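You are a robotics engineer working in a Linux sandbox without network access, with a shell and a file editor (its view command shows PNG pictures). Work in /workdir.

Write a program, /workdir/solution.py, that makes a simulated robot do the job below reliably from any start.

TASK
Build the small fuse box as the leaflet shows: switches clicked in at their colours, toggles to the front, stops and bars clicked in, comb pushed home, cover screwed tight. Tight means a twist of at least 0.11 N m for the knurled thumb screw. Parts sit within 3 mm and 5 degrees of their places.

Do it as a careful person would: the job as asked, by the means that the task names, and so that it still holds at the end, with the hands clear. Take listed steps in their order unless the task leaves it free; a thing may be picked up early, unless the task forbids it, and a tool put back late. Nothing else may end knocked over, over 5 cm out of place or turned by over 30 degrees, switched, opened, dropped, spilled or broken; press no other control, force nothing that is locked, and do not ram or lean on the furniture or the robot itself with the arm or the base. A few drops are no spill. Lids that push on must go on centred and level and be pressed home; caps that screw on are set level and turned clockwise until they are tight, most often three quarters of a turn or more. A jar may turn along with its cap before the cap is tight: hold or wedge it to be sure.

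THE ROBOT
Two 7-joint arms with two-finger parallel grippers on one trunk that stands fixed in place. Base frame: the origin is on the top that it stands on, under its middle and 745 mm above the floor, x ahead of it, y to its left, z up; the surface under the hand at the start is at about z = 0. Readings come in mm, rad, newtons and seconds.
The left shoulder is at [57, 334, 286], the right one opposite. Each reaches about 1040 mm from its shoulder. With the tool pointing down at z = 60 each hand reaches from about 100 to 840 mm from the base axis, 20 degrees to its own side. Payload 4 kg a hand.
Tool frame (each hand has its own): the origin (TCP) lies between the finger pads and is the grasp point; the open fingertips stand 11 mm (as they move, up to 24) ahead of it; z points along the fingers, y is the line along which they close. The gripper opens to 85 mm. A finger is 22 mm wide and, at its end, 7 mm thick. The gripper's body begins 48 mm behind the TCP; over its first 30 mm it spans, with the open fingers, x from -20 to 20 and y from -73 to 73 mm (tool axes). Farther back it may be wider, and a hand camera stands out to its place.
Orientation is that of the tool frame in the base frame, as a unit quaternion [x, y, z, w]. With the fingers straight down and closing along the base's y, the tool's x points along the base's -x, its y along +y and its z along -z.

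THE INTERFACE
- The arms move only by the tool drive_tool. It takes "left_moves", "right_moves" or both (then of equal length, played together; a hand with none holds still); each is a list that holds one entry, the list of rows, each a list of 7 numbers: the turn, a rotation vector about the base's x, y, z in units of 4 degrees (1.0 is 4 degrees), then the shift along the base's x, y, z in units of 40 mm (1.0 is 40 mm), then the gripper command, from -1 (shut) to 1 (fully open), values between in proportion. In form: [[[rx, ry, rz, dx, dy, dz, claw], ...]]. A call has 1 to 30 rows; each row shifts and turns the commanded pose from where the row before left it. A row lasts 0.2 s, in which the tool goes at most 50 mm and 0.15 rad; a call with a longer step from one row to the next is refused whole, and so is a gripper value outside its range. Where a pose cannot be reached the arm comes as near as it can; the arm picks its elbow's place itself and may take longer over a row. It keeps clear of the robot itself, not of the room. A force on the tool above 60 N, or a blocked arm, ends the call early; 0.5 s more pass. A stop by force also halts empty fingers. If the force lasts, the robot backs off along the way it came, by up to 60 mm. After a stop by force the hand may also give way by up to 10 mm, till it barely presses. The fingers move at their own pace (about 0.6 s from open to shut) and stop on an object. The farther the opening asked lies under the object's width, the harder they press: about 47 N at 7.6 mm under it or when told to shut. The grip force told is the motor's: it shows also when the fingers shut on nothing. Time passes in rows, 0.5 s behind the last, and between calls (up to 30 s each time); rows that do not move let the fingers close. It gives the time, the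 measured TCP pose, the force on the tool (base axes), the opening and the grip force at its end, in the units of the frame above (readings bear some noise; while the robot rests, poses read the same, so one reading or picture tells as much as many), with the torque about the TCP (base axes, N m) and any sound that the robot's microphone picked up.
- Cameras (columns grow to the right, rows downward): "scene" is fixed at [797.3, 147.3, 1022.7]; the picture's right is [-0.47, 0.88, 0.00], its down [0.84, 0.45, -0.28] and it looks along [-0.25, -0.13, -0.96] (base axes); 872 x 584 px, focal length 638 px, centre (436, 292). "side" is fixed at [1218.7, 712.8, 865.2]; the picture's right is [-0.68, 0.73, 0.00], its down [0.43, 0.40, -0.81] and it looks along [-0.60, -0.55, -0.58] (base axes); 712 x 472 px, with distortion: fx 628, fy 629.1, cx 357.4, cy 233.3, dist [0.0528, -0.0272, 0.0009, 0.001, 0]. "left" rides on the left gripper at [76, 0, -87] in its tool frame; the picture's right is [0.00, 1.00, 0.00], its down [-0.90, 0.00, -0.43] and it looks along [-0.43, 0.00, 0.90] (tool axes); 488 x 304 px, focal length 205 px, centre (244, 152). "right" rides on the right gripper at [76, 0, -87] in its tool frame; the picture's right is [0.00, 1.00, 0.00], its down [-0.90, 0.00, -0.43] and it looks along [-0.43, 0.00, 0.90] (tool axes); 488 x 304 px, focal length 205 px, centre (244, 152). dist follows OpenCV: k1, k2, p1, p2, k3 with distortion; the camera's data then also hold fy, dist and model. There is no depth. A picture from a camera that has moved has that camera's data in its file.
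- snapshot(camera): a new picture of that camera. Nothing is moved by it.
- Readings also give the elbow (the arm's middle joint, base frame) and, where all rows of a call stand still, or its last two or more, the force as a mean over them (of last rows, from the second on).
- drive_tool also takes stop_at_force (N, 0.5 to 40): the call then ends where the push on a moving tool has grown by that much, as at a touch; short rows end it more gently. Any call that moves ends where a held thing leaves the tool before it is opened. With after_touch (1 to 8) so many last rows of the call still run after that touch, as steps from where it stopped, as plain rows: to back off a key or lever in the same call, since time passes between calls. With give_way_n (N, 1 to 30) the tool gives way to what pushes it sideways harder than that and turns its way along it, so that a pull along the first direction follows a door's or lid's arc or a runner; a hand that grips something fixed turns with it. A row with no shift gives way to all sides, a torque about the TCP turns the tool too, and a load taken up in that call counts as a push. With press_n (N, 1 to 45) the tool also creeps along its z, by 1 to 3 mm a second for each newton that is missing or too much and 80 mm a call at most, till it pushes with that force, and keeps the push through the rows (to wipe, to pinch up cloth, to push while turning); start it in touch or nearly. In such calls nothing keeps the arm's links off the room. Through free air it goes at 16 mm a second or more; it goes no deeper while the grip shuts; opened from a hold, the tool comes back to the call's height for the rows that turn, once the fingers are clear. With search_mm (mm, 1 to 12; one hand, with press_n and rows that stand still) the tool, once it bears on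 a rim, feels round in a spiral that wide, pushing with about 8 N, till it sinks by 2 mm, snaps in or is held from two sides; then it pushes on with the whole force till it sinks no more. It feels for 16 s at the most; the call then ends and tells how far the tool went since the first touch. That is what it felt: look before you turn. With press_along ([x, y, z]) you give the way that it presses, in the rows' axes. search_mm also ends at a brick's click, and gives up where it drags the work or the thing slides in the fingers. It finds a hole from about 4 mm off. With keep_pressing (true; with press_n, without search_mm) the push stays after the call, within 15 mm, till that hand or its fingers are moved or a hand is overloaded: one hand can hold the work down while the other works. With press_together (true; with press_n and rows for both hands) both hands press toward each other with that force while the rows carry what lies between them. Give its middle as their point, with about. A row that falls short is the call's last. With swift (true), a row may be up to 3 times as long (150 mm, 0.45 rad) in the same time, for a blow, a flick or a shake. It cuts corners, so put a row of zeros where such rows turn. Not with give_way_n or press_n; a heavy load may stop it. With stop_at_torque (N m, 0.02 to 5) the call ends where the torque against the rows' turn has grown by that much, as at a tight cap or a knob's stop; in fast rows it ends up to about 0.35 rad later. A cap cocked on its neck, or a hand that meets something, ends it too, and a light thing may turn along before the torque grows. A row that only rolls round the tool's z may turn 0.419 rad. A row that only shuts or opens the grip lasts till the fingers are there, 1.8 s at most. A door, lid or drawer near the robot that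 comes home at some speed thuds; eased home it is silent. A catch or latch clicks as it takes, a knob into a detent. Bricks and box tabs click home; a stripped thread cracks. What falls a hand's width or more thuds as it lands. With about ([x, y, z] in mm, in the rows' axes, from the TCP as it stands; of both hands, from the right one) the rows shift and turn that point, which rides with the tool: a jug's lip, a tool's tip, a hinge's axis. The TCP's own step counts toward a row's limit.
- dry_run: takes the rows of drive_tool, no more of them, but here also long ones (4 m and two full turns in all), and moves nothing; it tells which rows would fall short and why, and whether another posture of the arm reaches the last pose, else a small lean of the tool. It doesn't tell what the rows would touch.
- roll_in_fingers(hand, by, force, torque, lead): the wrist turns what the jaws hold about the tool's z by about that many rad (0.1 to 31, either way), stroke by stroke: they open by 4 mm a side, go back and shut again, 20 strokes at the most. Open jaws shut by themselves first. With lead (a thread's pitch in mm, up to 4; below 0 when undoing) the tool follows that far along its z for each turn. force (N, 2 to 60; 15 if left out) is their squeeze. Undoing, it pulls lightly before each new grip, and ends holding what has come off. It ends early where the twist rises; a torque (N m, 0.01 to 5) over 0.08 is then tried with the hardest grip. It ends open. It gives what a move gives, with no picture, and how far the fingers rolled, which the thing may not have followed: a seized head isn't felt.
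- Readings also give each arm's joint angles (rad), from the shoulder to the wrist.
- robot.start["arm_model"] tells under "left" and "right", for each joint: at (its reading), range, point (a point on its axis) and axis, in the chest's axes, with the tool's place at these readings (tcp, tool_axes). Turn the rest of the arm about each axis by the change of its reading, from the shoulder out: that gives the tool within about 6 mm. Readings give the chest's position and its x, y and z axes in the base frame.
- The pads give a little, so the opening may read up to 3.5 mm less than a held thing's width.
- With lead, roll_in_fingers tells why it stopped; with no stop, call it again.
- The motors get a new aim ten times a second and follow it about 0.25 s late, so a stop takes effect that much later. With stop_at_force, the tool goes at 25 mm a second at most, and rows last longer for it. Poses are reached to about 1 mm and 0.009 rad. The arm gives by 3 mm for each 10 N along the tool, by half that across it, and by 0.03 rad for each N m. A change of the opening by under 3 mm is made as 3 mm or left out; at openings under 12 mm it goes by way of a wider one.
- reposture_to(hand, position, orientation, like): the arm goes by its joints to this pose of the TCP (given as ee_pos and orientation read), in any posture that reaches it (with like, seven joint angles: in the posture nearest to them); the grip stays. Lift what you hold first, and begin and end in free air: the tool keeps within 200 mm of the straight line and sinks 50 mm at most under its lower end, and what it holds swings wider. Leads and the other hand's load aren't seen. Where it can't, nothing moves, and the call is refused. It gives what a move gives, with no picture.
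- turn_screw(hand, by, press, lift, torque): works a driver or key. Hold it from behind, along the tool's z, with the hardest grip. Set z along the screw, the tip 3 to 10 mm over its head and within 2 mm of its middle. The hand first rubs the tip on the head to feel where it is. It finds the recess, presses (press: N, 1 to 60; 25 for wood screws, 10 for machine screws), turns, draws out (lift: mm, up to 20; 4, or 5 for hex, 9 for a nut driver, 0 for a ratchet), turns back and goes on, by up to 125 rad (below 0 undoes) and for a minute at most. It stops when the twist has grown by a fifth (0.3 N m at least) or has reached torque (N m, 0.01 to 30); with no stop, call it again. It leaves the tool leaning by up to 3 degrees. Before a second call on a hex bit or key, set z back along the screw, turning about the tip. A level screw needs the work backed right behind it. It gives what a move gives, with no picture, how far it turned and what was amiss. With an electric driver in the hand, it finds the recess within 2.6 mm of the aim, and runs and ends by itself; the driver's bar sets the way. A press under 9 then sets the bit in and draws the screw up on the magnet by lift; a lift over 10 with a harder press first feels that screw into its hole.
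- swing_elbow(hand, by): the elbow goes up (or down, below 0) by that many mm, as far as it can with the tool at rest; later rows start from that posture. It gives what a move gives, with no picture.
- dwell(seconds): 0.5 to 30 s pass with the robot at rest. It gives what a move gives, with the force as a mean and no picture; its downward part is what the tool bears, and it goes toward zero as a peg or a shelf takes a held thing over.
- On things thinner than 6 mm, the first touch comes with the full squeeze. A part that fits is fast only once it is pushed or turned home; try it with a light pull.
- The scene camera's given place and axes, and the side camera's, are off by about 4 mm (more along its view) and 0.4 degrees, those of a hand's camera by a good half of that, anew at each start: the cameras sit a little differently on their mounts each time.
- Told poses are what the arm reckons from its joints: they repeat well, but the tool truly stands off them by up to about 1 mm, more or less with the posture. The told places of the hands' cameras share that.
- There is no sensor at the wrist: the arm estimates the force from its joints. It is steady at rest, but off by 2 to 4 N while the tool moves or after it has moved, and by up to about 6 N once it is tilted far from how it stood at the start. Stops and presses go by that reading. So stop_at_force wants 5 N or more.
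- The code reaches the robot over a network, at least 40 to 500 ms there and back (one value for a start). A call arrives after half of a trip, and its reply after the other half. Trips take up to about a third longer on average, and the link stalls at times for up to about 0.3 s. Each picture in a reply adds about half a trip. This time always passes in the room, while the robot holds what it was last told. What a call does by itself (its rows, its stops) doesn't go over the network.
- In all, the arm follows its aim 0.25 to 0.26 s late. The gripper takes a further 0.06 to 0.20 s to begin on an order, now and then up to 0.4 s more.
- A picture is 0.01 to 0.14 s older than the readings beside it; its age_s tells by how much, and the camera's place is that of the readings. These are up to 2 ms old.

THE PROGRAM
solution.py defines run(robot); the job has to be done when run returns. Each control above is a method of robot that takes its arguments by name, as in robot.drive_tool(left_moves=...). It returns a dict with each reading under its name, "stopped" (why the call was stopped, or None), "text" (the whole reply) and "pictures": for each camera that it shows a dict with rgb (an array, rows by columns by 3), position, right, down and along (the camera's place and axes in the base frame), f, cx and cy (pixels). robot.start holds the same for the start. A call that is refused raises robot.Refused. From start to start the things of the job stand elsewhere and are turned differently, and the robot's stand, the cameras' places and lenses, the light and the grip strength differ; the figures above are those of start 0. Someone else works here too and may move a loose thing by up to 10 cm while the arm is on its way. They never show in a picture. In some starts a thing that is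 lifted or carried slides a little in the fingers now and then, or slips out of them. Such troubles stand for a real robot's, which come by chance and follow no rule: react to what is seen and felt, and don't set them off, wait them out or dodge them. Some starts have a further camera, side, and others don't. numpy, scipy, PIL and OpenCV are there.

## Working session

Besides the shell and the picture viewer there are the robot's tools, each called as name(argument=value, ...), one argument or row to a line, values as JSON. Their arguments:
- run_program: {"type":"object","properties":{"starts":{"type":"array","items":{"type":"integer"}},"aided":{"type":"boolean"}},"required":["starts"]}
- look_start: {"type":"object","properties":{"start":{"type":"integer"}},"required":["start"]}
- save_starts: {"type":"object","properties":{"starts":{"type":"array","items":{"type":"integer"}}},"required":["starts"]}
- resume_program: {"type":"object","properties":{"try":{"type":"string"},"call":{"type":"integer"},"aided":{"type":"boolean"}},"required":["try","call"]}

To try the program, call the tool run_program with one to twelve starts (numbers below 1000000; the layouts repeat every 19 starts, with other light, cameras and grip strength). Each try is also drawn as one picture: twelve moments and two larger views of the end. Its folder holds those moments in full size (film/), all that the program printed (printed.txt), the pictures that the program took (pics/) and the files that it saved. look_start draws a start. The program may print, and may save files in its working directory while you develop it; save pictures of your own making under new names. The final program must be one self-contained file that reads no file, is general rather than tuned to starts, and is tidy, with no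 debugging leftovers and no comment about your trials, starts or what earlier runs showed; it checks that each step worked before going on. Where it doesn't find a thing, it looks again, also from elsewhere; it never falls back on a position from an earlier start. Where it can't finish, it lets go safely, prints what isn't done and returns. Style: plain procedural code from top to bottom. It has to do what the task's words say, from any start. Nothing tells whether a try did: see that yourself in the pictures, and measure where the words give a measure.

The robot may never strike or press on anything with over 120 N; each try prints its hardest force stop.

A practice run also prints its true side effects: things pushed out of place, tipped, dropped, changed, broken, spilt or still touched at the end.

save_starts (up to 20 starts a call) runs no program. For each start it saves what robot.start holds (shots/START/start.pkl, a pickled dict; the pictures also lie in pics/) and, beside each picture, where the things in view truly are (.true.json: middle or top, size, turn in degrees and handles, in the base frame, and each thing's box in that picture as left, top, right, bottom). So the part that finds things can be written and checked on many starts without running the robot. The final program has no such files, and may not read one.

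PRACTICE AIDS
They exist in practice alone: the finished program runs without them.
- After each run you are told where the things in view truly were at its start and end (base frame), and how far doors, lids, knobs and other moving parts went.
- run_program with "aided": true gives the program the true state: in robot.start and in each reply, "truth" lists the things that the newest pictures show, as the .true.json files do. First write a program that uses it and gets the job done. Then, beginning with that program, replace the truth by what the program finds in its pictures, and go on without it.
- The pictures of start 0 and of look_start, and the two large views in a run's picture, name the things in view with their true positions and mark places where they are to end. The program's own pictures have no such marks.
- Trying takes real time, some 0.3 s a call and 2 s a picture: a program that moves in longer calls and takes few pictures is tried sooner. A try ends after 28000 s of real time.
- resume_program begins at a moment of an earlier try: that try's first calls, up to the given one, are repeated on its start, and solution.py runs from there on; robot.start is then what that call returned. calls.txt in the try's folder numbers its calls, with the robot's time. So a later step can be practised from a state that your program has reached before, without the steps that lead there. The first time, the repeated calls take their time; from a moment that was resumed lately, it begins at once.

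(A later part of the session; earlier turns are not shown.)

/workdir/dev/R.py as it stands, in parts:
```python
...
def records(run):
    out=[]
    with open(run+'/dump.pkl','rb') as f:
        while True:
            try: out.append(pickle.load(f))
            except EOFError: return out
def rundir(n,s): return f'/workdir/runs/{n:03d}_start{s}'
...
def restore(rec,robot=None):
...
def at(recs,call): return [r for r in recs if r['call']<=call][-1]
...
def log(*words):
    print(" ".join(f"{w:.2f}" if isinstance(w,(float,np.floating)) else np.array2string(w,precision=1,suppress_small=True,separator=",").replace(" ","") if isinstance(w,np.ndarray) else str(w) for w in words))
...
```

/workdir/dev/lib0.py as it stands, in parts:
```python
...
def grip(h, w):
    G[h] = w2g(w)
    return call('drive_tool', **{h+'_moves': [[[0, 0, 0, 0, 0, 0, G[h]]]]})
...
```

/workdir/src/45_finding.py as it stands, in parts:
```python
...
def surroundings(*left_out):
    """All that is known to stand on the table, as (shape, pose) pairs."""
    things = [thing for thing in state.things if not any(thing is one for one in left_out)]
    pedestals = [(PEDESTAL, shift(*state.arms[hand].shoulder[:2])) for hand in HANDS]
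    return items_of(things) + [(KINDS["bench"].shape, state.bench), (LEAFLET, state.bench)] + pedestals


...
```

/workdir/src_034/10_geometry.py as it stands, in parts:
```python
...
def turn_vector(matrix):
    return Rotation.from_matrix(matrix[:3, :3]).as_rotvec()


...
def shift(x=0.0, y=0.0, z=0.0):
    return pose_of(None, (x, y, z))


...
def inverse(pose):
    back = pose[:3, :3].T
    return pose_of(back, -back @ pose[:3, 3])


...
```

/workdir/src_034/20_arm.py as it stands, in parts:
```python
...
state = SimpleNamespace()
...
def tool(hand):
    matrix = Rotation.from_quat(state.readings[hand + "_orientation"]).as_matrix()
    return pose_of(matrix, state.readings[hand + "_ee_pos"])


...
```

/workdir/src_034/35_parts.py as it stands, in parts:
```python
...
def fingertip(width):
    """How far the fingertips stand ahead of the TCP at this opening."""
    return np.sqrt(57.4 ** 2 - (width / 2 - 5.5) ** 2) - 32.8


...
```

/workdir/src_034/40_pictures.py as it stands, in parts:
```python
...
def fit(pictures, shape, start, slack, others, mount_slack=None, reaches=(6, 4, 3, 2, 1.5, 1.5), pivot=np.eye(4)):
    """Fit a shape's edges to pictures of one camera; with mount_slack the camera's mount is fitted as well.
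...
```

```bash
cd /workdir && L=runs/034_start42/log.txt; awk -F'[][ ]' '$2>=505 && $2<=545' $L | grep -v "rests\|tumbled" | cut -c1-150 | head -24; echo ...; awk -F'[][ ]' '$2>=612 && $2<=735' $L | grep -v "rests\|  base\|plan " | cut -c1-170; echo ...; awk -F'[][ ]' '$2>=896' $L | grep -v "rests\|  base\|stroke\|thread False\|felt in\|stopped in row\|  feel " | cut -c1-150
```

```text
[505 849]   hold [0.,0.3,0.1] [-0.,-0.,-0.] share 0.87 [87,83,70,64,61,39,42] w 8.00
[505 849] put down at [517.,125.,19.8] 90.05 z row [0.,0.,1.] tool z [-0.,0.,-90.]
[508 854]   hold [-0.1,-0.1,-0.1] [0.,-0.,0.] share 0.83 [83,64,60,57,57,50,35] w 8.00
[511 864] plan right cost 1.30 grip 7.80 True tool [517.5,125.,161.6] -89.95 lean 0.08
[516 881]   spot right green bar [519.2,124.7,19.8] 90.05 up 1.00 share 0.92 like 0.36
[516 881] plan right cost 0.41 grip 7.80 True tool [519.2,124.7,161.6] -89.95 lean 0.08
[522 889]   near [-2.2,-0.2,-0.] 0.97 share 0.17 wide 23.80
[539 920] inspect [519.2,124.7,19.8] ['green bar'] 3
[539 920] no plan 0
[542 930]   base [-0.5,-0.8,0.2] [-0.,0.2,0.2] share 0.81
[542 930] survey: missing ['holder']
[542 930] plan right cost 1.73 grip 7.80 True tool [525.6,179.5,161.6] 90.11 lean 0.08
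...
[615 1031]   * drive_tool stopped in row 1 (right hand): the force on the tool changed by as much as was asked; the  [] 
[624 1051] COMB READY
[629 1056]   comb [-0.6,-0.2,-0.6] [-2.4,1.7,1.] []
[633 1062]   sits [-0.4,0.3,0.] 0.11 share 1.00
[633 1062] ===== cover cpu 66.68 MB 186
[638 1072]   spot right cover [406.5,-400.1,43.1] 89.92 up 1.00 share 0.94 like 0.57
[644 1080]   near [-0.3,0.4,-0.] 0.10 share 0.82 wide 75.50
[649 1086]   gripped 60.00 F [0.3,1.6,-0.3] err [-0.,-0.1,-0.2]
[650 1086]   * drive_tool stopped in row 9 (right hand): the held thing left the tool; the commanded pose is now the [] 
[650 1089] DROPPED cover [407.,-400.2,115.9] kit [309.3,-59.4,104.7] []
[655 1106] survey: missing ['holder']
[660 1123]   spot right cover [415.2,-401.7,43.] 91.30 up 1.00 share 0.95 like 0.58
[666 1132]   near [-0.,0.2,0.] 0.09 share 0.76 wide 75.50
[671 1138]   gripped 60.00 F [-0.5,2.2,2.2] err [0.,1.2,-0.5]
[673 1141]   hold [0.4,-0.2,-0.5] [-0.,-0.1,-0.1] share 0.71 [70,33,17,17,19,18,18] w 60.00
[676 1150]   swung? 0.69 0.01 0.68 0.08 0.28
[676 1150]   hold [1.3,-0.2,-0.1] [0.1,0.4,-0.2] share 0.69 [45,25,22,15,16,15,19] w 60.00
[681 1158]   lined up [-0.,-0.1,0.1] 0.08
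[685 1163]   feel 0.00 0.00 [0.6,0.2,15.6] [1.,-0.5,-0.9]
[686 1164]   felt in [-0.3,0.1,-0.3] [0.3,1.3,2.1]
[689 1170]   sits [0.2,-0.6,-0.1] 0.08 share 0.79
[689 1170] ===== screw cpu 74.20 MB 186
[694 1177]   spot right screw [559.5,-280.6,22.] 2.00 up 1.00 share 0.93 like 0.47
[700 1186]   near [-0.4,0.2,-0.] 0.00 share 0.93 wide 38
[705 1191]   gripped 22.00 F [-1.,0.3,1.5] err [0.4,-0.4,-0.2]
[707 1194]   hold [-0.,0.,0.] [-0.,0.,-0.] share 0.83 [82,11,19,4,10,16,13] w 22.00
[712 1199]   swung? 0.31 0.65 0.42 0.48 0.39
[712 1199]   hold [0.1,-0.,9.1] [0.,0.,0.] share 0.71 [2,24,37,55,31,6,12] w 21.20
[717 1207]   lined up [-0.4,0.,-0.] 0.03
[721 1211]   feel 0.00 0.00 [-0.4,-0.2,2.3] [-0.3,-0.1,1.]
[722 1212]   felt in [0.3,0.2,-4.] [-0.7,0.1,3.6]
[724 1215]   thread False [1.2,0.4,-4.] pulled [0.5,0.3,4.4] [0.2,0.3,0.2]
[730 1221]   feel 0.00 -0.70 [-1.,-0.3,1.3] [-0.1,-0.1,0.8]
[731 1222]   felt in [0.6,0.3,-3.8] [-0.5,-0.4,3.3]
[733 1224]   thread False [1.3,0.3,-4.] pulled [1.1,0.3,5.3] [-1.,0.7,-0.2]
...
[903 1409]   swung? 0.33 0.47 0.37 0.45 0.38
[903 1409]   hold [0.,-0.1,9.] [0.,-0.,0.] share 0.63 [4,20,34,47,13,8,12] w 21.20
[908 1417]   lined up [-0.3,-0.,-0.3] 0.04
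[1098 1623]   swung? 0.33 0.53 0.34 0.43 0.38
[1098 1623]   hold [0.,-0.1,9.] [0.,-0.,0.] share 0.72 [2,18,33,56,17,13,10] w 21.20
[1103 1631]   lined up [-0.1,0.1,-0.3] 0.07
[1289 1834] put down at [515.,127.,22.] -179.95 z row [0.,-0.,1.] tool z [-0.,0.,-90.]
[1294 1841]   swung? 0.07 0.57 0.32 0.68 0.31
[1294 1841]   hold [18.1,0.2,8.5] [0.,-60.2,0.] share 0.68 [9,11,23,52,13,12,10] w 21.20
[1297 1852] plan right cost 0.43 grip 22 True tool [515.,130.2,161.3] -90.00 lean 0.08
[1301 1854]   spot right screw [515.4,121.9,22.] 34.00 up 1.00 share 0.93 like 0.38
[1301 1854] plan right cost 0.44 grip 22 True tool [515.4,121.9,161.3] -90.00 lean 0.08
[1307 1863]   near [0.,0.1,-0.] 0.01 share 0.93 wide 38
[1310 1867]   gripped 21.20 F [0.6,-0.8,1.6] err [0.1,0.1,0.2]
[1312 1870]   hold [0.1,0.1,0.6] [-0.,0.,0.] share 0.73 [72,68,4,2,4,4,2] w 21.20
[1317 1875]   hold [0.1,-0.,0.6] [-0.,0.,-0.] share 0.70 [70,71,2,9,8,4,2] w 21.20
[1322 1882]   lined up [-0.3,-0.1,0.1] 0.07
[1329 1890]   thread True [0.9,0.4,-1.2] pulled [-0.2,0.,0.] [2.,2.2,-6.7]
[1338 1900]   sits [0.2,0.4,-0.] 0.01 share 0.80
[1496 2098]   sits [-0.2,0.5,-0.] 0.00 share 0.80
[1496 2098] ===== screw cpu 88.47 MB 186
[1496 2098] plan right cost 0.90 grip 22 True tool [517.7,-336.2,161.3] -90.00 lean 0.08
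[1501 2105]   spot right screw [525.8,-337.1,19.4] -88.95 up -0.00 share 0.78 like 0.37
[1501 2105] plan right cost 5.66 grip 22 False tool [518.3,-337.3,149.7] 1.05 lean 0.08
[1504 2115]   spot right screw [526.2,-338.7,19.4] -87.46 up 0.00 share 0.77 like 0.31
[1504 2115] plan right cost 3.41 grip 22 True tool [506.1,-339.6,151.4] 2.54 lean 38.00
[1507 2123]   spot right screw [525.9,-340.4,19.4] -89.83 up -0.00 share 0.81 like 0.36
[1507 2123] plan right cost 5.45 grip 22 False tool [518.4,-340.4,149.7] 0.17 lean 0.08
[1512 2132]   spot right screw [526.1,-338.4,19.4] -86.47 up 0.00 share 0.84 like 0.31
[1512 2132] plan right cost 3.39 grip 22 True tool [505.9,-339.6,151.4] 3.53 lean 38.00
[1517 2139]   spot right screw [525.8,-339.2,19.4] -89.02 up -0.00 share 0.81 like 0.36
[1517 2139] plan right cost 5.45 grip 22 False tool [518.3,-339.3,149.7] 0.98 lean 0.08
[1533 2173] inspect [525.8,-339.2,19.4] ['screw'] 3
[1533 2173]   tumbled screw [525.9,-338.3,19.5] z row [-5.8,-8.1,-0.2] share 0.79 like 0.30 over -0.15
[1533 2173]   tumbled screw [525.9,-338.4,19.4] z row [-8.4,5.5,-0.1] share 0.82 like 0.30 over -0.07
[1533 2173]   tumbled screw [515.3,-344.8,19.3] z row [8.1,-5.6,1.7] share 0.43 like 0.24 over 0.61
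[1533 2173]   tumbled screw [516.7,-344.5,17.8] z row [-3.,8.3,4.6] share 0.43 like 0.25 over 0.59
[1533 2173]   tumbled screw [515.7,-344.9,19.6] z row [-9.6,-2.5,1.5] share 0.36 like 0.26 over 0.86
[1533 2173]   tumbled screw [516.,-333.1,22.3] z row [-9.2,3.5,-1.9] share 0.35 like 0.27 over 0.61
[1533 2173] plan right cost 5.70 grip 22 False tool [518.4,-338.7,149.7] 1.86 lean 0.08
[1538 2182]   askew [526.4,-338.4,19.4] share 0.77
[1538 2182] plan right cost 3.40 grip 22 True tool [506.3,-339.6,151.4] 3.33 lean 38.00
[1543 2189]   askew [526.,-338.2,19.4] share 0.94
[1543 2189] plan right cost 3.21 grip 22 True tool [505.9,-339.2,151.4] 2.90 lean 38.00
[1549 2197]   near [-0.1,0.2,0.] 0.13 share 0.78 wide 38
[1554 2203]   gripped 21.20 F [1.2,-0.4,-0.8] err [-1.,-0.2,-0.5]
[1556 2206]   hold [-1.8,-0.,2.2] [0.,0.,-0.] share 0.93 [83,93,64,62,66,60,58] w 21.20
[1561 2215]   hold [-0.2,0.6,-1.5] [-0.,0.,0.] share 0.82 [81,31,31,16,25,10,15] w 21.20
[1566 2223]   lined up [-0.2,1.6,-0.2] 0.22
[1576 2235]   thread True [-7.8,-3.,0.] pulled [-1.2,0.4,0.1] [2.1,-0.7,-10.2]
[1583 2246]   sits [-0.1,0.2,-0.] 0.01 share 0.90
[1747 2450]   sits [-0.3,0.2,-0.] 0.01 share 0.90
[1751 2464] END 16 cpu 110.09
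```

```bash
cd /workdir/dev && cat > t26.py <<'E'
from R import *
import sys,re
L.log=lambda *a:None
for run,s in eval(sys.argv[1]):
  recs=records(rundir(run,s));txt=open(rundir(run,s)+'/log.txt').read()
  for m in re.finditer(r'\[(\d+) \d+\] +hold \[(\S+)\] \[(\S+)\] share (\S+) \S+ w (\S+)',txt):
    ch0=np.array(eval(m[2]));c=int(m[1])
    if np.abs(ch0[[0,2]]).max()<1.4: continue
    p=restore(at(recs,c));t=state.held
    here=tool(t.hand);pads=shift(z=fingertip(t.grip.width)-8);res=[]
    for x in (-8,-4,0,4,8):
      for z in (-3,0,3,6,9):
        g=here@shift(x,0,z)@t.taken
        pose,sh=fit([p],t.kind.shape,g,[4,.7,4,.25,2,.3],surroundings(),None,(3,2,1.5,1.5),inverse(g)@here@pads)
        ch=inverse(here@pads)@pose@inverse(t.taken)@pads;res.append((round(float(sh),2),*ch[[0,2],3].round(1).tolist(),round(float(np.degrees(turn_vector(ch))[1]))))
    res=sorted(res)[::-1]
    print(s,c,t.name[:9],'down',(-here[2,[0,2]]).round(1),'was',ch0[[0,2]],m[4],'now',*res[:2],flush=True)
E
(python t26.py "[(34,38),(34,41),(34,42),(34,44),(27,8)]" > /tmp/a.txt &  python t26.py "[(34,47),(34,51),(34,54),(34,56),(24,1),(24,2)]" > /tmp/b.txt; wait); cat /tmp/a.txt /tmp/b.txt | sed 's/  */ /g' | cut -c1-130
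```

```text
38 94 dark swit down [-0. 1.] was [0.1 1.4] 0.75 now (0.9, 1.2, -0.2, 0) (0.88, 1.2, -0.1, 0)
38 171 yellow sw down [-0. 1.] was [-0. 1.6] 0.79 now (0.82, 0.8, 0.1, -1) (0.81, 0.7, 0.2, -1)
38 248 orange sw down [0. 1.] was [0.1 1.9] 0.77 now (0.8, 0.8, 0.6, 0) (0.78, 0.9, 0.5, 0)
38 285 purple sw down [-0. 1.] was [-0. 1.9] 0.66 now (0.76, 1.1, -0.1, -1) (0.76, 1.0, 0.1, -1)
38 439 blue bar down [-0. 1.] was [-0. 2.9] 0.92 now (0.97, 1.0, -0.0, 0) (0.97, 0.5, 1.2, 0)
38 476 green bar down [-0. 1.] was [-0. 2.9] 0.96 now (0.98, 0.7, 0.7, -1) (0.98, 0.2, 2.0, 0)
38 820 screw down [0. 1.] was [-13.4 11.3] 0.55 now (0.4, -0.4, 1.9, 0) (0.39, 0.9, -0.0, 0)
41 55 red switc down [-0. 1.] was [0.1 1.8] 0.76 now (0.82, 0.9, 0.4, -1) (0.82, 0.8, 0.7, -1)
41 93 dark swit down [-0. 1.] was [ 1.6 -0.3] 0.80 now (0.83, 1.7, -0.6, 0) (0.82, 1.9, -0.8, -1)
41 173 yellow sw down [-0. 1.] was [-0. 1.7] 0.80 now (0.82, 0.7, 0.3, -1) (0.82, 0.6, 0.4, 0)
41 212 yellow sw down [-0. 1.] was [-0. 1.8] 0.73 now (0.74, 0.5, 0.5, 0) (0.73, 0.4, 0.7, 0)
41 323 purple sw down [0. 1.] was [-0.1 1.5] 0.91 now (0.91, 0.1, 0.9, 0) (0.91, 0.0, 1.0, 0)
41 365 end stop down [-0. 1.] was [-0.1 2.2] 0.94 now (0.94, -0.6, 2.5, 0) (0.88, -0.1, 1.8, 0)
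41 462 blue bar down [-0. 1.] was [-0. 3.1] 0.88 now (0.92, 0.5, 1.2, -1) (0.9, -0.5, 4.6, 0)
41 527 green bar down [-0.9 0.5] was [0.2 1.8] 0.98 now (0.98, -0.1, 2.0, 1) (0.97, -0.1, 2.0, 1)
41 558 green bar down [-0. 1.] was [-0.1 2.7] 0.90 now (0.88, -0.1, 1.4, -1) (0.88, -2.4, 8.7, 0)
41 563 green bar down [0. 1.] was [0. 5.8] 0.90 now (0.9, 0.5, 2.8, 0) (0.9, -0.7, 6.5, 1)
41 600 comb down [-0. 1.] was [0.2 3.1] 0.82 now (0.85, 1.3, 0.2, -1) (0.84, 0.8, 2.1, 0)
42 96 dark swit down [0.5 0.9] was [-0.2 -1.4] 0.81 now (0.88, 0.2, -1.7, -1) (0.88, 0.2, -1.7, -1)
42 351 purple sw down [-0. 1.] was [-0.1 3.1] 0.62 now (0.68, 0.0, 2.5, -1) (0.66, 0.0, 2.9, -1)
42 565 green bar down [-0. 1.] was [-0. 3.1] 0.69 now (0.86, -1.7, 2.4, -2) (0.85, -1.5, 1.8, -1)
42 606 comb down [0. 1.] was [0.1 2.6] 0.88 now (0.89, 0.5, 1.2, -1) (0.89, 0.4, 1.7, -1)
42 712 screw down [0. 1.] was [0.1 9.1] 0.71 now (0.75, 4.6, 0.7, 0) (0.74, 4.2, 1.3, 0)
42 903 screw down [0. 1.] was [0. 9.] 0.63 now (0.68, 4.9, -0.1, 0) (0.68, 4.6, 0.5, 0)
42 1098 screw down [0. 1.] was [0. 9.] 0.72 now (0.7, 5.0, -0.2, -1) (0.7, 4.7, 0.4, -1)
42 1294 screw down [0. 1.] was [18.1 8.5] 0.68 now (0.74, 4.7, -0.7, 0) (0.74, 4.4, -0.2, 0)
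42 1556 screw down [-0.6 0.8] was [-1.8 2.2] 0.93 now (0.91, -1.9, 2.3, 0) (0.88, -0.6, 0.5, 0)
42 1561 screw down [0.8 0.6] was [-0.2 -1.5] 0.82 now (0.82, -0.1, -2.0, 0) (0.82, -0.7, -1.0, 0)
8 591 screw down [0. 1.] was [-0.1 2.6] 0.72 now (0.8, 0.9, 0.3, 0) (0.8, 0.3, 1.1, 0)
47 455 blue bar down [0. 1.] was [-0.1 2.8] 0.89 now (0.92, -0.4, 2.9, 0) (0.88, -0.6, 3.8, 1)
51 305 purple sw down [-0. 1.] was [-0.1 1.5] 0.87 now (0.88, 0.1, 0.9, -1) (0.88, -0.0, 1.0, 0)
51 309 purple sw down [-0. 1.] was [-2. 1.3] 0.69 now (0.7, -1.8, 1.2, 0) (0.69, -1.6, 0.8, 0)
51 343 purple sw down [0. 1.] was [-0.3 1.4] 0.83 now (0.86, -0.8, 1.4, 0) (0.86, -0.9, 1.6, 0)
51 384 end stop down [-0. 1.] was [ 5. 19.1] 0.78 now (0.87, -9.3, 2.0, 0) (0.82, -7.9, 0.1, 0)
51 389 end stop down [-0.5 0.9] was [-1.3 2.7] 0.88 now (0.95, -0.6, 1.6, -1) (0.95, -0.8, 1.9, -1)
51 394 end stop down [0. 1.] was [ 7.1 17.3] 0.75 now (0.82, -7.9, 0.1, 0) (0.81, -9.3, 2.0, 0)
51 398 end stop down [-0.6 0.8] was [-1.7 2.8] 1.00 now (0.99, -1.7, 2.8, 0) (0.98, -1.4, 2.3, 0)
51 428 end stop down [0.5 0.9] was [1.5 3.3] 0.64 now (0.9, -0.4, 5.7, -1) (0.9, -0.7, 6.1, -1)
51 477 end stop down [-0. 1.] was [ 6.8 16.9] 0.70 now (0.9, -9.5, 1.9, 0) (0.82, -6.6, -2.0, 0)
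51 485 end stop down [0. 1.] was [ 5.4 19.1] 0.72 now (0.82, -7.7, 0.2, 0) (0.81, -9.1, 2.2, 0)
51 490 end stop down [-0.4 0.9] was [-1.4 2. ] 0.73 now (0.73, -0.7, 0.7, -1) (0.73, -1.4, 1.9, 0)
51 577 end stop down [-0. 1.] was [0.7 1.4] 0.71 now (0.69, -0.7, 2.2, -2) (0.69, -1.0, 2.5, -2)
51 644 green bar down [0. 1.] was [-0. 3.1] 0.84 now (0.84, -1.1, 4.0, 0) (0.84, -1.7, 6.5, 0)
54 53 red switc down [-0. 1.] was [-0.1 1.8] 0.76 now (0.76, -0.0, 1.6, 0) (0.76, -0.1, 1.7, 0)
54 168 yellow sw down [0. 1.] was [-0.1 1.5] 0.80 now (0.82, -0.2, 1.3, 0) (0.81, 0.1, 0.9, 0)
54 205 yellow sw down [-0. 1.] was [-0.2 1.4] 0.79 now (0.82, -0.2, 0.9, 0) (0.82, -0.3, 1.1, 0)
54 272 purple sw down [0. 1.] was [-0.1 1.6] 0.79 now (0.83, -0.2, 1.3, 0) (0.8, -0.4, 1.4, 0)
54 353 end stop down [-0. 1.] was [-2.5 2.9] 0.73 now (0.76, -0.8, 0.9, -2) (0.76, -1.3, 1.5, -1)
54 384 end stop down [-0. 1.] was [-0.3 1.4] 0.75 now (1.0, -0.5, 0.9, -2) (0.99, -0.6, 1.1, -2)
54 514 green bar down [-0. 1.] was [0. 3.1] 0.77 now (0.85, 0.4, 2.0, -1) (0.83, 0.3, 2.3, -1)
56 656 screw down [-0. 1.] was [-0. 2.9] 0.75 now (0.73, -1.7, 5.4, 0) (0.7, 2.2, -1.1, 0)
1 218 yellow sw down [-0. 1.] was [-0.1 1.6] 0.70 now (0.71, 0.2, 0.9, 0) (0.7, 0.3, 0.7, -1)
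1 472 blue bar down [0. 1.] was [-0. 2.9] 0.88 now (0.93, -0.7, 4.4, 1) (0.92, -1.7, 7.6, 1)
1 609 comb down [-0. 1.] was [-0. 2.6] 0.91 now (0.89, -0.2, 2.9, 0) (0.87, 0.0, 1.7, -1)
1 737 screw down [-0. 1.] was [-14.9 6.1] 0.62 now (0.7, -4.2, 5.6, 0) (0.66, -3.3, 4.3, 0)
1 740 screw down [0.5 0.9] was [5.9 8.4] 0.81 now (0.71, -3.4, 3.4, 0) (0.67, -4.3, 4.7, 0)
1 745 screw down [-0.6 0.8] was [-5.1 7.5] 0.72 now (0.69, -1.4, 2.4, 0) (0.67, -0.5, 1.2, 0)
2 94 dark swit down [-0. 1.] was [-2. 0.4] 0.78 now (0.82, -3.1, 0.9, 0) (0.81, -3.0, 0.7, 0)
2 124 dark swit down [-0.8 0.6] was [0.4 1.4] 0.83 now (0.93, 1.1, 0.7, 0) (0.92, 1.0, 0.9, 0)
2 444 end stop down [0. 1.] was [-0.2 1.8] 0.74 now (0.75, 0.2, 0.9, -1) (0.75, 0.1, 1.1, -1)
2 559 comb down [-0.5 0.9] was [-1.5 2.4] 0.67 now (0.83, 0.7, -0.4, -1) (0.79, 0.1, 0.9, 0)
2 715 screw down [-0. 1.] was [-9.9 3.6] 0.58 now (0.74, -2.6, -1.0, 0) (0.73, -3.3, -0.2, 0)
```

```bash
cd /workdir && ls && wc -l src/*.py && cat src/00_head.py src/05_colours.py src/10_geometry.py src/20_arm.py
```

```text
build.py
cam.py
dev
lay.py
log.txt
mont.py
pics
runs
shots
solution.py
src
src_023
src_024
src_034
start0
   10 src/00_head.py
   26 src/05_colours.py
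   69 src/10_geometry.py
  168 src/20_arm.py
   16 src/25_debug.py
  170 src/30_shapes.py
  232 src/35_parts.py
  235 src/40_pictures.py
  296 src/45_finding.py
  198 src/50_planning.py
  199 src/60_handling.py
  274 src/65_fasten.py
   59 src/70_job.py
 1952 total
"""Builds the small fuse box as its leaflet shows."""

import re
from functools import cache
from types import SimpleNamespace

import cv2
import numpy as np
from scipy.spatial.transform import Rotation

# Colours of top faces, as logarithms relative to the mat: brightness, red over green, green over blue;
# then how much each of the three varies. Side faces are darker and paler.
PALETTE = {
    "mat": (0.0, 0.0, 0.0, 0.28, 0.04, 0.045),
    "pad": (-0.35, -0.43, -0.16, 0.28, 0.06, 0.04),
    "table": (0.45, -0.055, 0.02, 0.22, 0.04, 0.05),
    "white": (0.91, -0.2, -0.21, 0.25, 0.05, 0.05),
    "grey": (0.68, -0.19, -0.2, 0.27, 0.05, 0.05),
    "steel": (0.7, -0.22, -0.24, 0.35, 0.045, 0.045),
    "slate": (0.04, -0.19, -0.22, 0.27, 0.06, 0.06),
    "dark": (-0.3, -0.18, -0.22, 0.35, 0.06, 0.06),
    "red": (0.1, 0.75, -0.17, 0.3, 0.3, 0.07),
    "orange": (0.33, 0.33, 0.35, 0.3, 0.12, 0.28),
    "yellow": (0.48, -0.02, 0.8, 0.25, 0.06, 0.38),
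    "purple": (0.25, 0.1, -0.78, 0.27, 0.11, 0.2),
    "blue": (0.05, -0.5, -0.72, 0.33, 0.15, 0.15),
    "green": (-0.02, -0.8, 0.25, 0.33, 0.22, 0.14),
    "brass": (0.3, -0.06, 0.2, 0.5, 0.1, 0.28),
    "copper": (0.25, 0.22, 0.13, 0.5, 0.11, 0.15),
    "wood": (0.35, -0.04, 0.04, 0.33, 0.06, 0.08),
    "mask": (-0.8, -0.12, -0.15, 0.5, 0.08, 0.08),
}
COLOURS = list(PALETTE)
TONES = np.float32(list(PALETTE.values()))
TONES = np.float32([*TONES, *(TONES * [1, 0.8, 0.8, 1.1, 1, 1] - [0.48, 0, 0, 0, 0, 0])])
MAT, PAD, TABLE, MASK = map(COLOURS.index, ("mat", "pad", "table", "mask"))
# ---------------------------------------------------------------- geometry

def turn(vector):
    """Rotation matrix of a rotation vector."""
    return cv2.Rodrigues(np.asarray(vector, float).reshape(3, 1))[0]


def turn_vector(matrix):
    return Rotation.from_matrix(matrix[:3, :3]).as_rotvec()


def pose_of(matrix=None, place=(0, 0, 0)):
    pose = np.eye(4)
    if matrix is not None:
        pose[:3, :3] = matrix
    pose[:3, 3] = place
    return pose


def shift(x=0.0, y=0.0, z=0.0):
    return pose_of(None, (x, y, z))


def about_x(degrees):
    return pose_of(turn([np.radians(degrees), 0, 0]))


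def about_y(degrees):
    return pose_of(turn([0, np.radians(degrees), 0]))


def about_z(degrees):
    return pose_of(turn([0, 0, np.radians(degrees)]))


def inverse(pose):
    back = pose[:3, :3].T
    return pose_of(back, -back @ pose[:3, 3])


def apply(pose, points):
    return np.asarray(points, float) @ pose[:3, :3].T + pose[:3, 3]


def unit(vector):
    return vector / np.maximum(np.linalg.norm(vector, axis=-1, keepdims=True), 1e-12)


def placed(pose, place):
    """The same orientation at another place."""
    return pose_of(pose[:3, :3], place)


def raised(pose, height):
    """The same pose at another height."""
    return placed(pose, (pose[0, 3], pose[1, 3], height))


def gap_between(a, b):
    """Distance in mm and angle in degrees between two poses."""
    angle = np.linalg.norm(turn_vector(a[:3, :3] @ b[:3, :3].T))
    return np.linalg.norm(a[:3, 3] - b[:3, 3]), np.degrees(angle)


def heading(vector):
    return np.degrees(np.arctan2(vector[1], vector[0]))


POINT_DOWN = about_y(180)
# ---------------------------------------------------------------- the arms

HANDS = ("left", "right")
OPEN = 85.0

state = SimpleNamespace()
state.calls = 0  #DBG


class Dropped(Exception):
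    """The held thing has slipped out of the fingers."""


def log(*words):  #DBG
    text = " ".join(f"{word:.2f}" if isinstance(word, (float, np.floating)) else np.array2string(word, precision=1, suppress_small=True, separator=",").replace(" ", "") if isinstance(word, np.ndarray) else str(word) for word in words)  #DBG
    open("log.txt", "a").write(f"[{state.calls} {state.readings['clock']:.0f}] {text}\n")  #DBG
#DBG
#DBG
def command(name, **arguments):
    """One call of the robot; its readings are kept."""
    state.calls += 1  #DBG
    reply = getattr(state.robot, name)(**arguments)
    if reply.get("stopped") or "heard" in reply["text"] or "out of reach" in reply["text"]: log("  *", name, str(reply.get("stopped"))[:90], re.findall(r"heard: (.*)", reply["text"]), "out of reach" * ("out of reach" in reply["text"]))  #DBG
    state.readings.update(reply)
    state.heard += re.findall(r"heard: (.*)", reply["text"])
    return reply


def tool(hand):
    matrix = Rotation.from_quat(state.readings[hand + "_orientation"]).as_matrix()
    return pose_of(matrix, state.readings[hand + "_ee_pos"])


def joints(hand):
    return np.array(state.readings[hand + "_joint angles"])


def force(hand):
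    return np.array(state.readings[hand + "_wrist_force"])


def opening(hand):
    return state.readings[hand + "_grip_width"]


def other(hand):
    return "left" if hand == "right" else "right"


def check_grip(hand):
    if state.held and state.held.hand == hand and (opening(hand) < 1.5 or "left the tool" in state.readings["text"]):
        raise Dropped


def chain(hand, angles):
    """Tool pose, joint points and joint axes of an arm at these joint angles."""
    model = state.arms[hand]
    matrix, offset = np.eye(3), model.chest
    points, axes = [], []
    for point, axis, change in zip(model.point, unit(model.axis), angles - model.at):
        points.append(matrix @ point + offset)
        axes.append(matrix @ axis)
        matrix = matrix @ turn(axis * change)
        offset = points[-1] - matrix @ point
    return pose_of(matrix @ model.tool_axes.T, matrix @ model.tcp + offset), np.array(points), np.array(axes)


def posture_for(hand, goal):
    """Joint angles for a tool pose with the elbow at its highest, and their strain (0 easy, over 1 at a limit)."""
    model = state.arms[hand]
    upper, fore, last = model.lengths
    wrist = goal[:3, 3] - last * goal[:3, 2] - model.shoulder
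    bend = (wrist @ wrist - upper ** 2 - fore ** 2) / (2 * upper * fore)
    if abs(bend) > 0.975:
        return None, np.inf
    bend, swing = np.arccos(bend), np.arctan2(wrist[1], wrist[0])
    lift = np.arctan2(np.hypot(*wrist[:2]), wrist[2]) - np.arctan2(fore * np.sin(bend), upper + fore * np.cos(bend))
    rest = (turn([0, 0, swing]) @ turn([0, lift + bend, 0])).T @ goal[:3, :3] @ model.upright.T
    side = 1 if rest[0, 2] > 0 else -1
    angles = model.signs * [swing, lift, 0, bend, np.arctan2(side * rest[1, 2], side * rest[0, 2]),
                            side * np.arccos(np.clip(rest[2, 2], -1, 1)),
                            np.arctan2(side * rest[2, 1], -side * rest[2, 0])]
    room = np.minimum(angles - model.range[:, 0], model.range[:, 1] - angles)
    tight = np.r_[1 - room / 0.3, 1 - (bend - 0.25) / 0.4, 1 - abs(angles[5]) / 0.4]
    return angles, np.maximum(tight, 0).sum() + (np.inf if room.min() < 0.04 else 0)


def between(start, goal, step=45.0):
    """Poses on the straight way to the goal, a row apart."""
    rotation, way = turn_vector(goal @ inverse(start)), goal[:3, 3] - start[:3, 3]
    count = int(max(np.linalg.norm(way) / step, np.linalg.norm(rotation) / 0.14)) + 1
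    return [pose_of(turn(rotation * part) @ start[:3, :3], start[:3, 3] + way * part)
            for part in np.arange(1, count + 1) / count]


def drive(hand, poses, width=None, **options):
    """Play the poses as rows. Gives the last reply."""
    if width is not None:
        state.width[hand] = width
    claw = float(np.clip(2 * state.width[hand] / OPEN - 1, -1, 1))
    for first in range(0, len(poses), 30):
        rows, last = [], state.aim[hand]
        for pose in poses[first:first + 30]:
            rotation = np.degrees(turn_vector(pose @ inverse(last))) / 4
            rows.append([*map(float, rotation), *map(float, (pose[:3, 3] - last[:3, 3]) / 40), claw])
            last = pose
        reply = command("drive_tool", **{hand + "_moves": [rows]}, **options)
        cut_short = reply["stopped"] or "out of reach" in reply["text"]
        state.aim[hand] = tool(hand) if cut_short else last
        check_grip(hand)
        if cut_short:
            break
    return reply


def move(hand, *goals, width=None, step=45.0, **options):
    """Go straight from one goal to the next."""
    starts = [state.aim[hand], *goals]
    return drive(hand, [pose for start, goal in zip(starts, goals) for pose in between(start, goal, step)],
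                 width, **options)


def settle(hand, goal, width=None, step=45.0):
    """Go to a goal in free air and take out what the arm stands off its aim."""
    move(hand, goal, width=width, step=step)
    for _ in range(2):
        distance, angle = gap_between(tool(hand), goal)
        if distance < 0.5 and angle < 0.3:
            break
        state.aim[hand] = tool(hand)
        move(hand, goal)
    return gap_between(tool(hand), goal)[0] < 2.5


def set_fingers(hand, width):
    return drive(hand, [state.aim[hand]], width)


def reposture(hand, goal):
    """Go by the joints to a pose, in shorter legs where a way is refused. False where it can't be done."""
    start, end, done, leg = joints(hand), posture_for(hand, goal)[0], 0.0, 1.0
    while end is not None and done < 1 and leg > 0.05:
        part = min(done + leg, 1)
        angles = start + part * (end - start)
        pose = goal if part == 1 else chain(hand, angles)[0]
        try:
            command("reposture_to", hand=hand, position=pose[:3, 3].tolist(), like=angles.tolist(),
                    orientation=Rotation.from_matrix(pose[:3, :3]).as_quat().tolist())
            done = part
        except state.robot.Refused:
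            state.calls -= 1; log("REFUSED", done, part)  #DBG
            leg = (part - done) / 2
        state.aim[hand] = tool(hand)
        check_grip(hand)
    return done == 1


def take_over(robot):
    start = robot.start
    state.robot, state.readings, state.heard, state.held, state.arms = robot, dict(start), [], None, {}
    for hand in HANDS:
        model = SimpleNamespace(**{key: np.array(value, float) for key, value in start["arm_model"][hand].items()})
        model.chest, state.arms[hand] = np.array(start["chest position"], float), model
        pose, points, axes = chain(hand, np.zeros(7))
        model.shoulder, model.upright = np.r_[points[0, :2], points[1, 2]], pose[:3, :3]
        model.lengths, model.signs = np.diff(np.r_[points[1::2, 2], pose[2, 3]]), np.sign(axes.sum(axis=1))
    state.aim = {hand: tool(hand) for hand in HANDS}
    state.width = {hand: OPEN for hand in HANDS}
```

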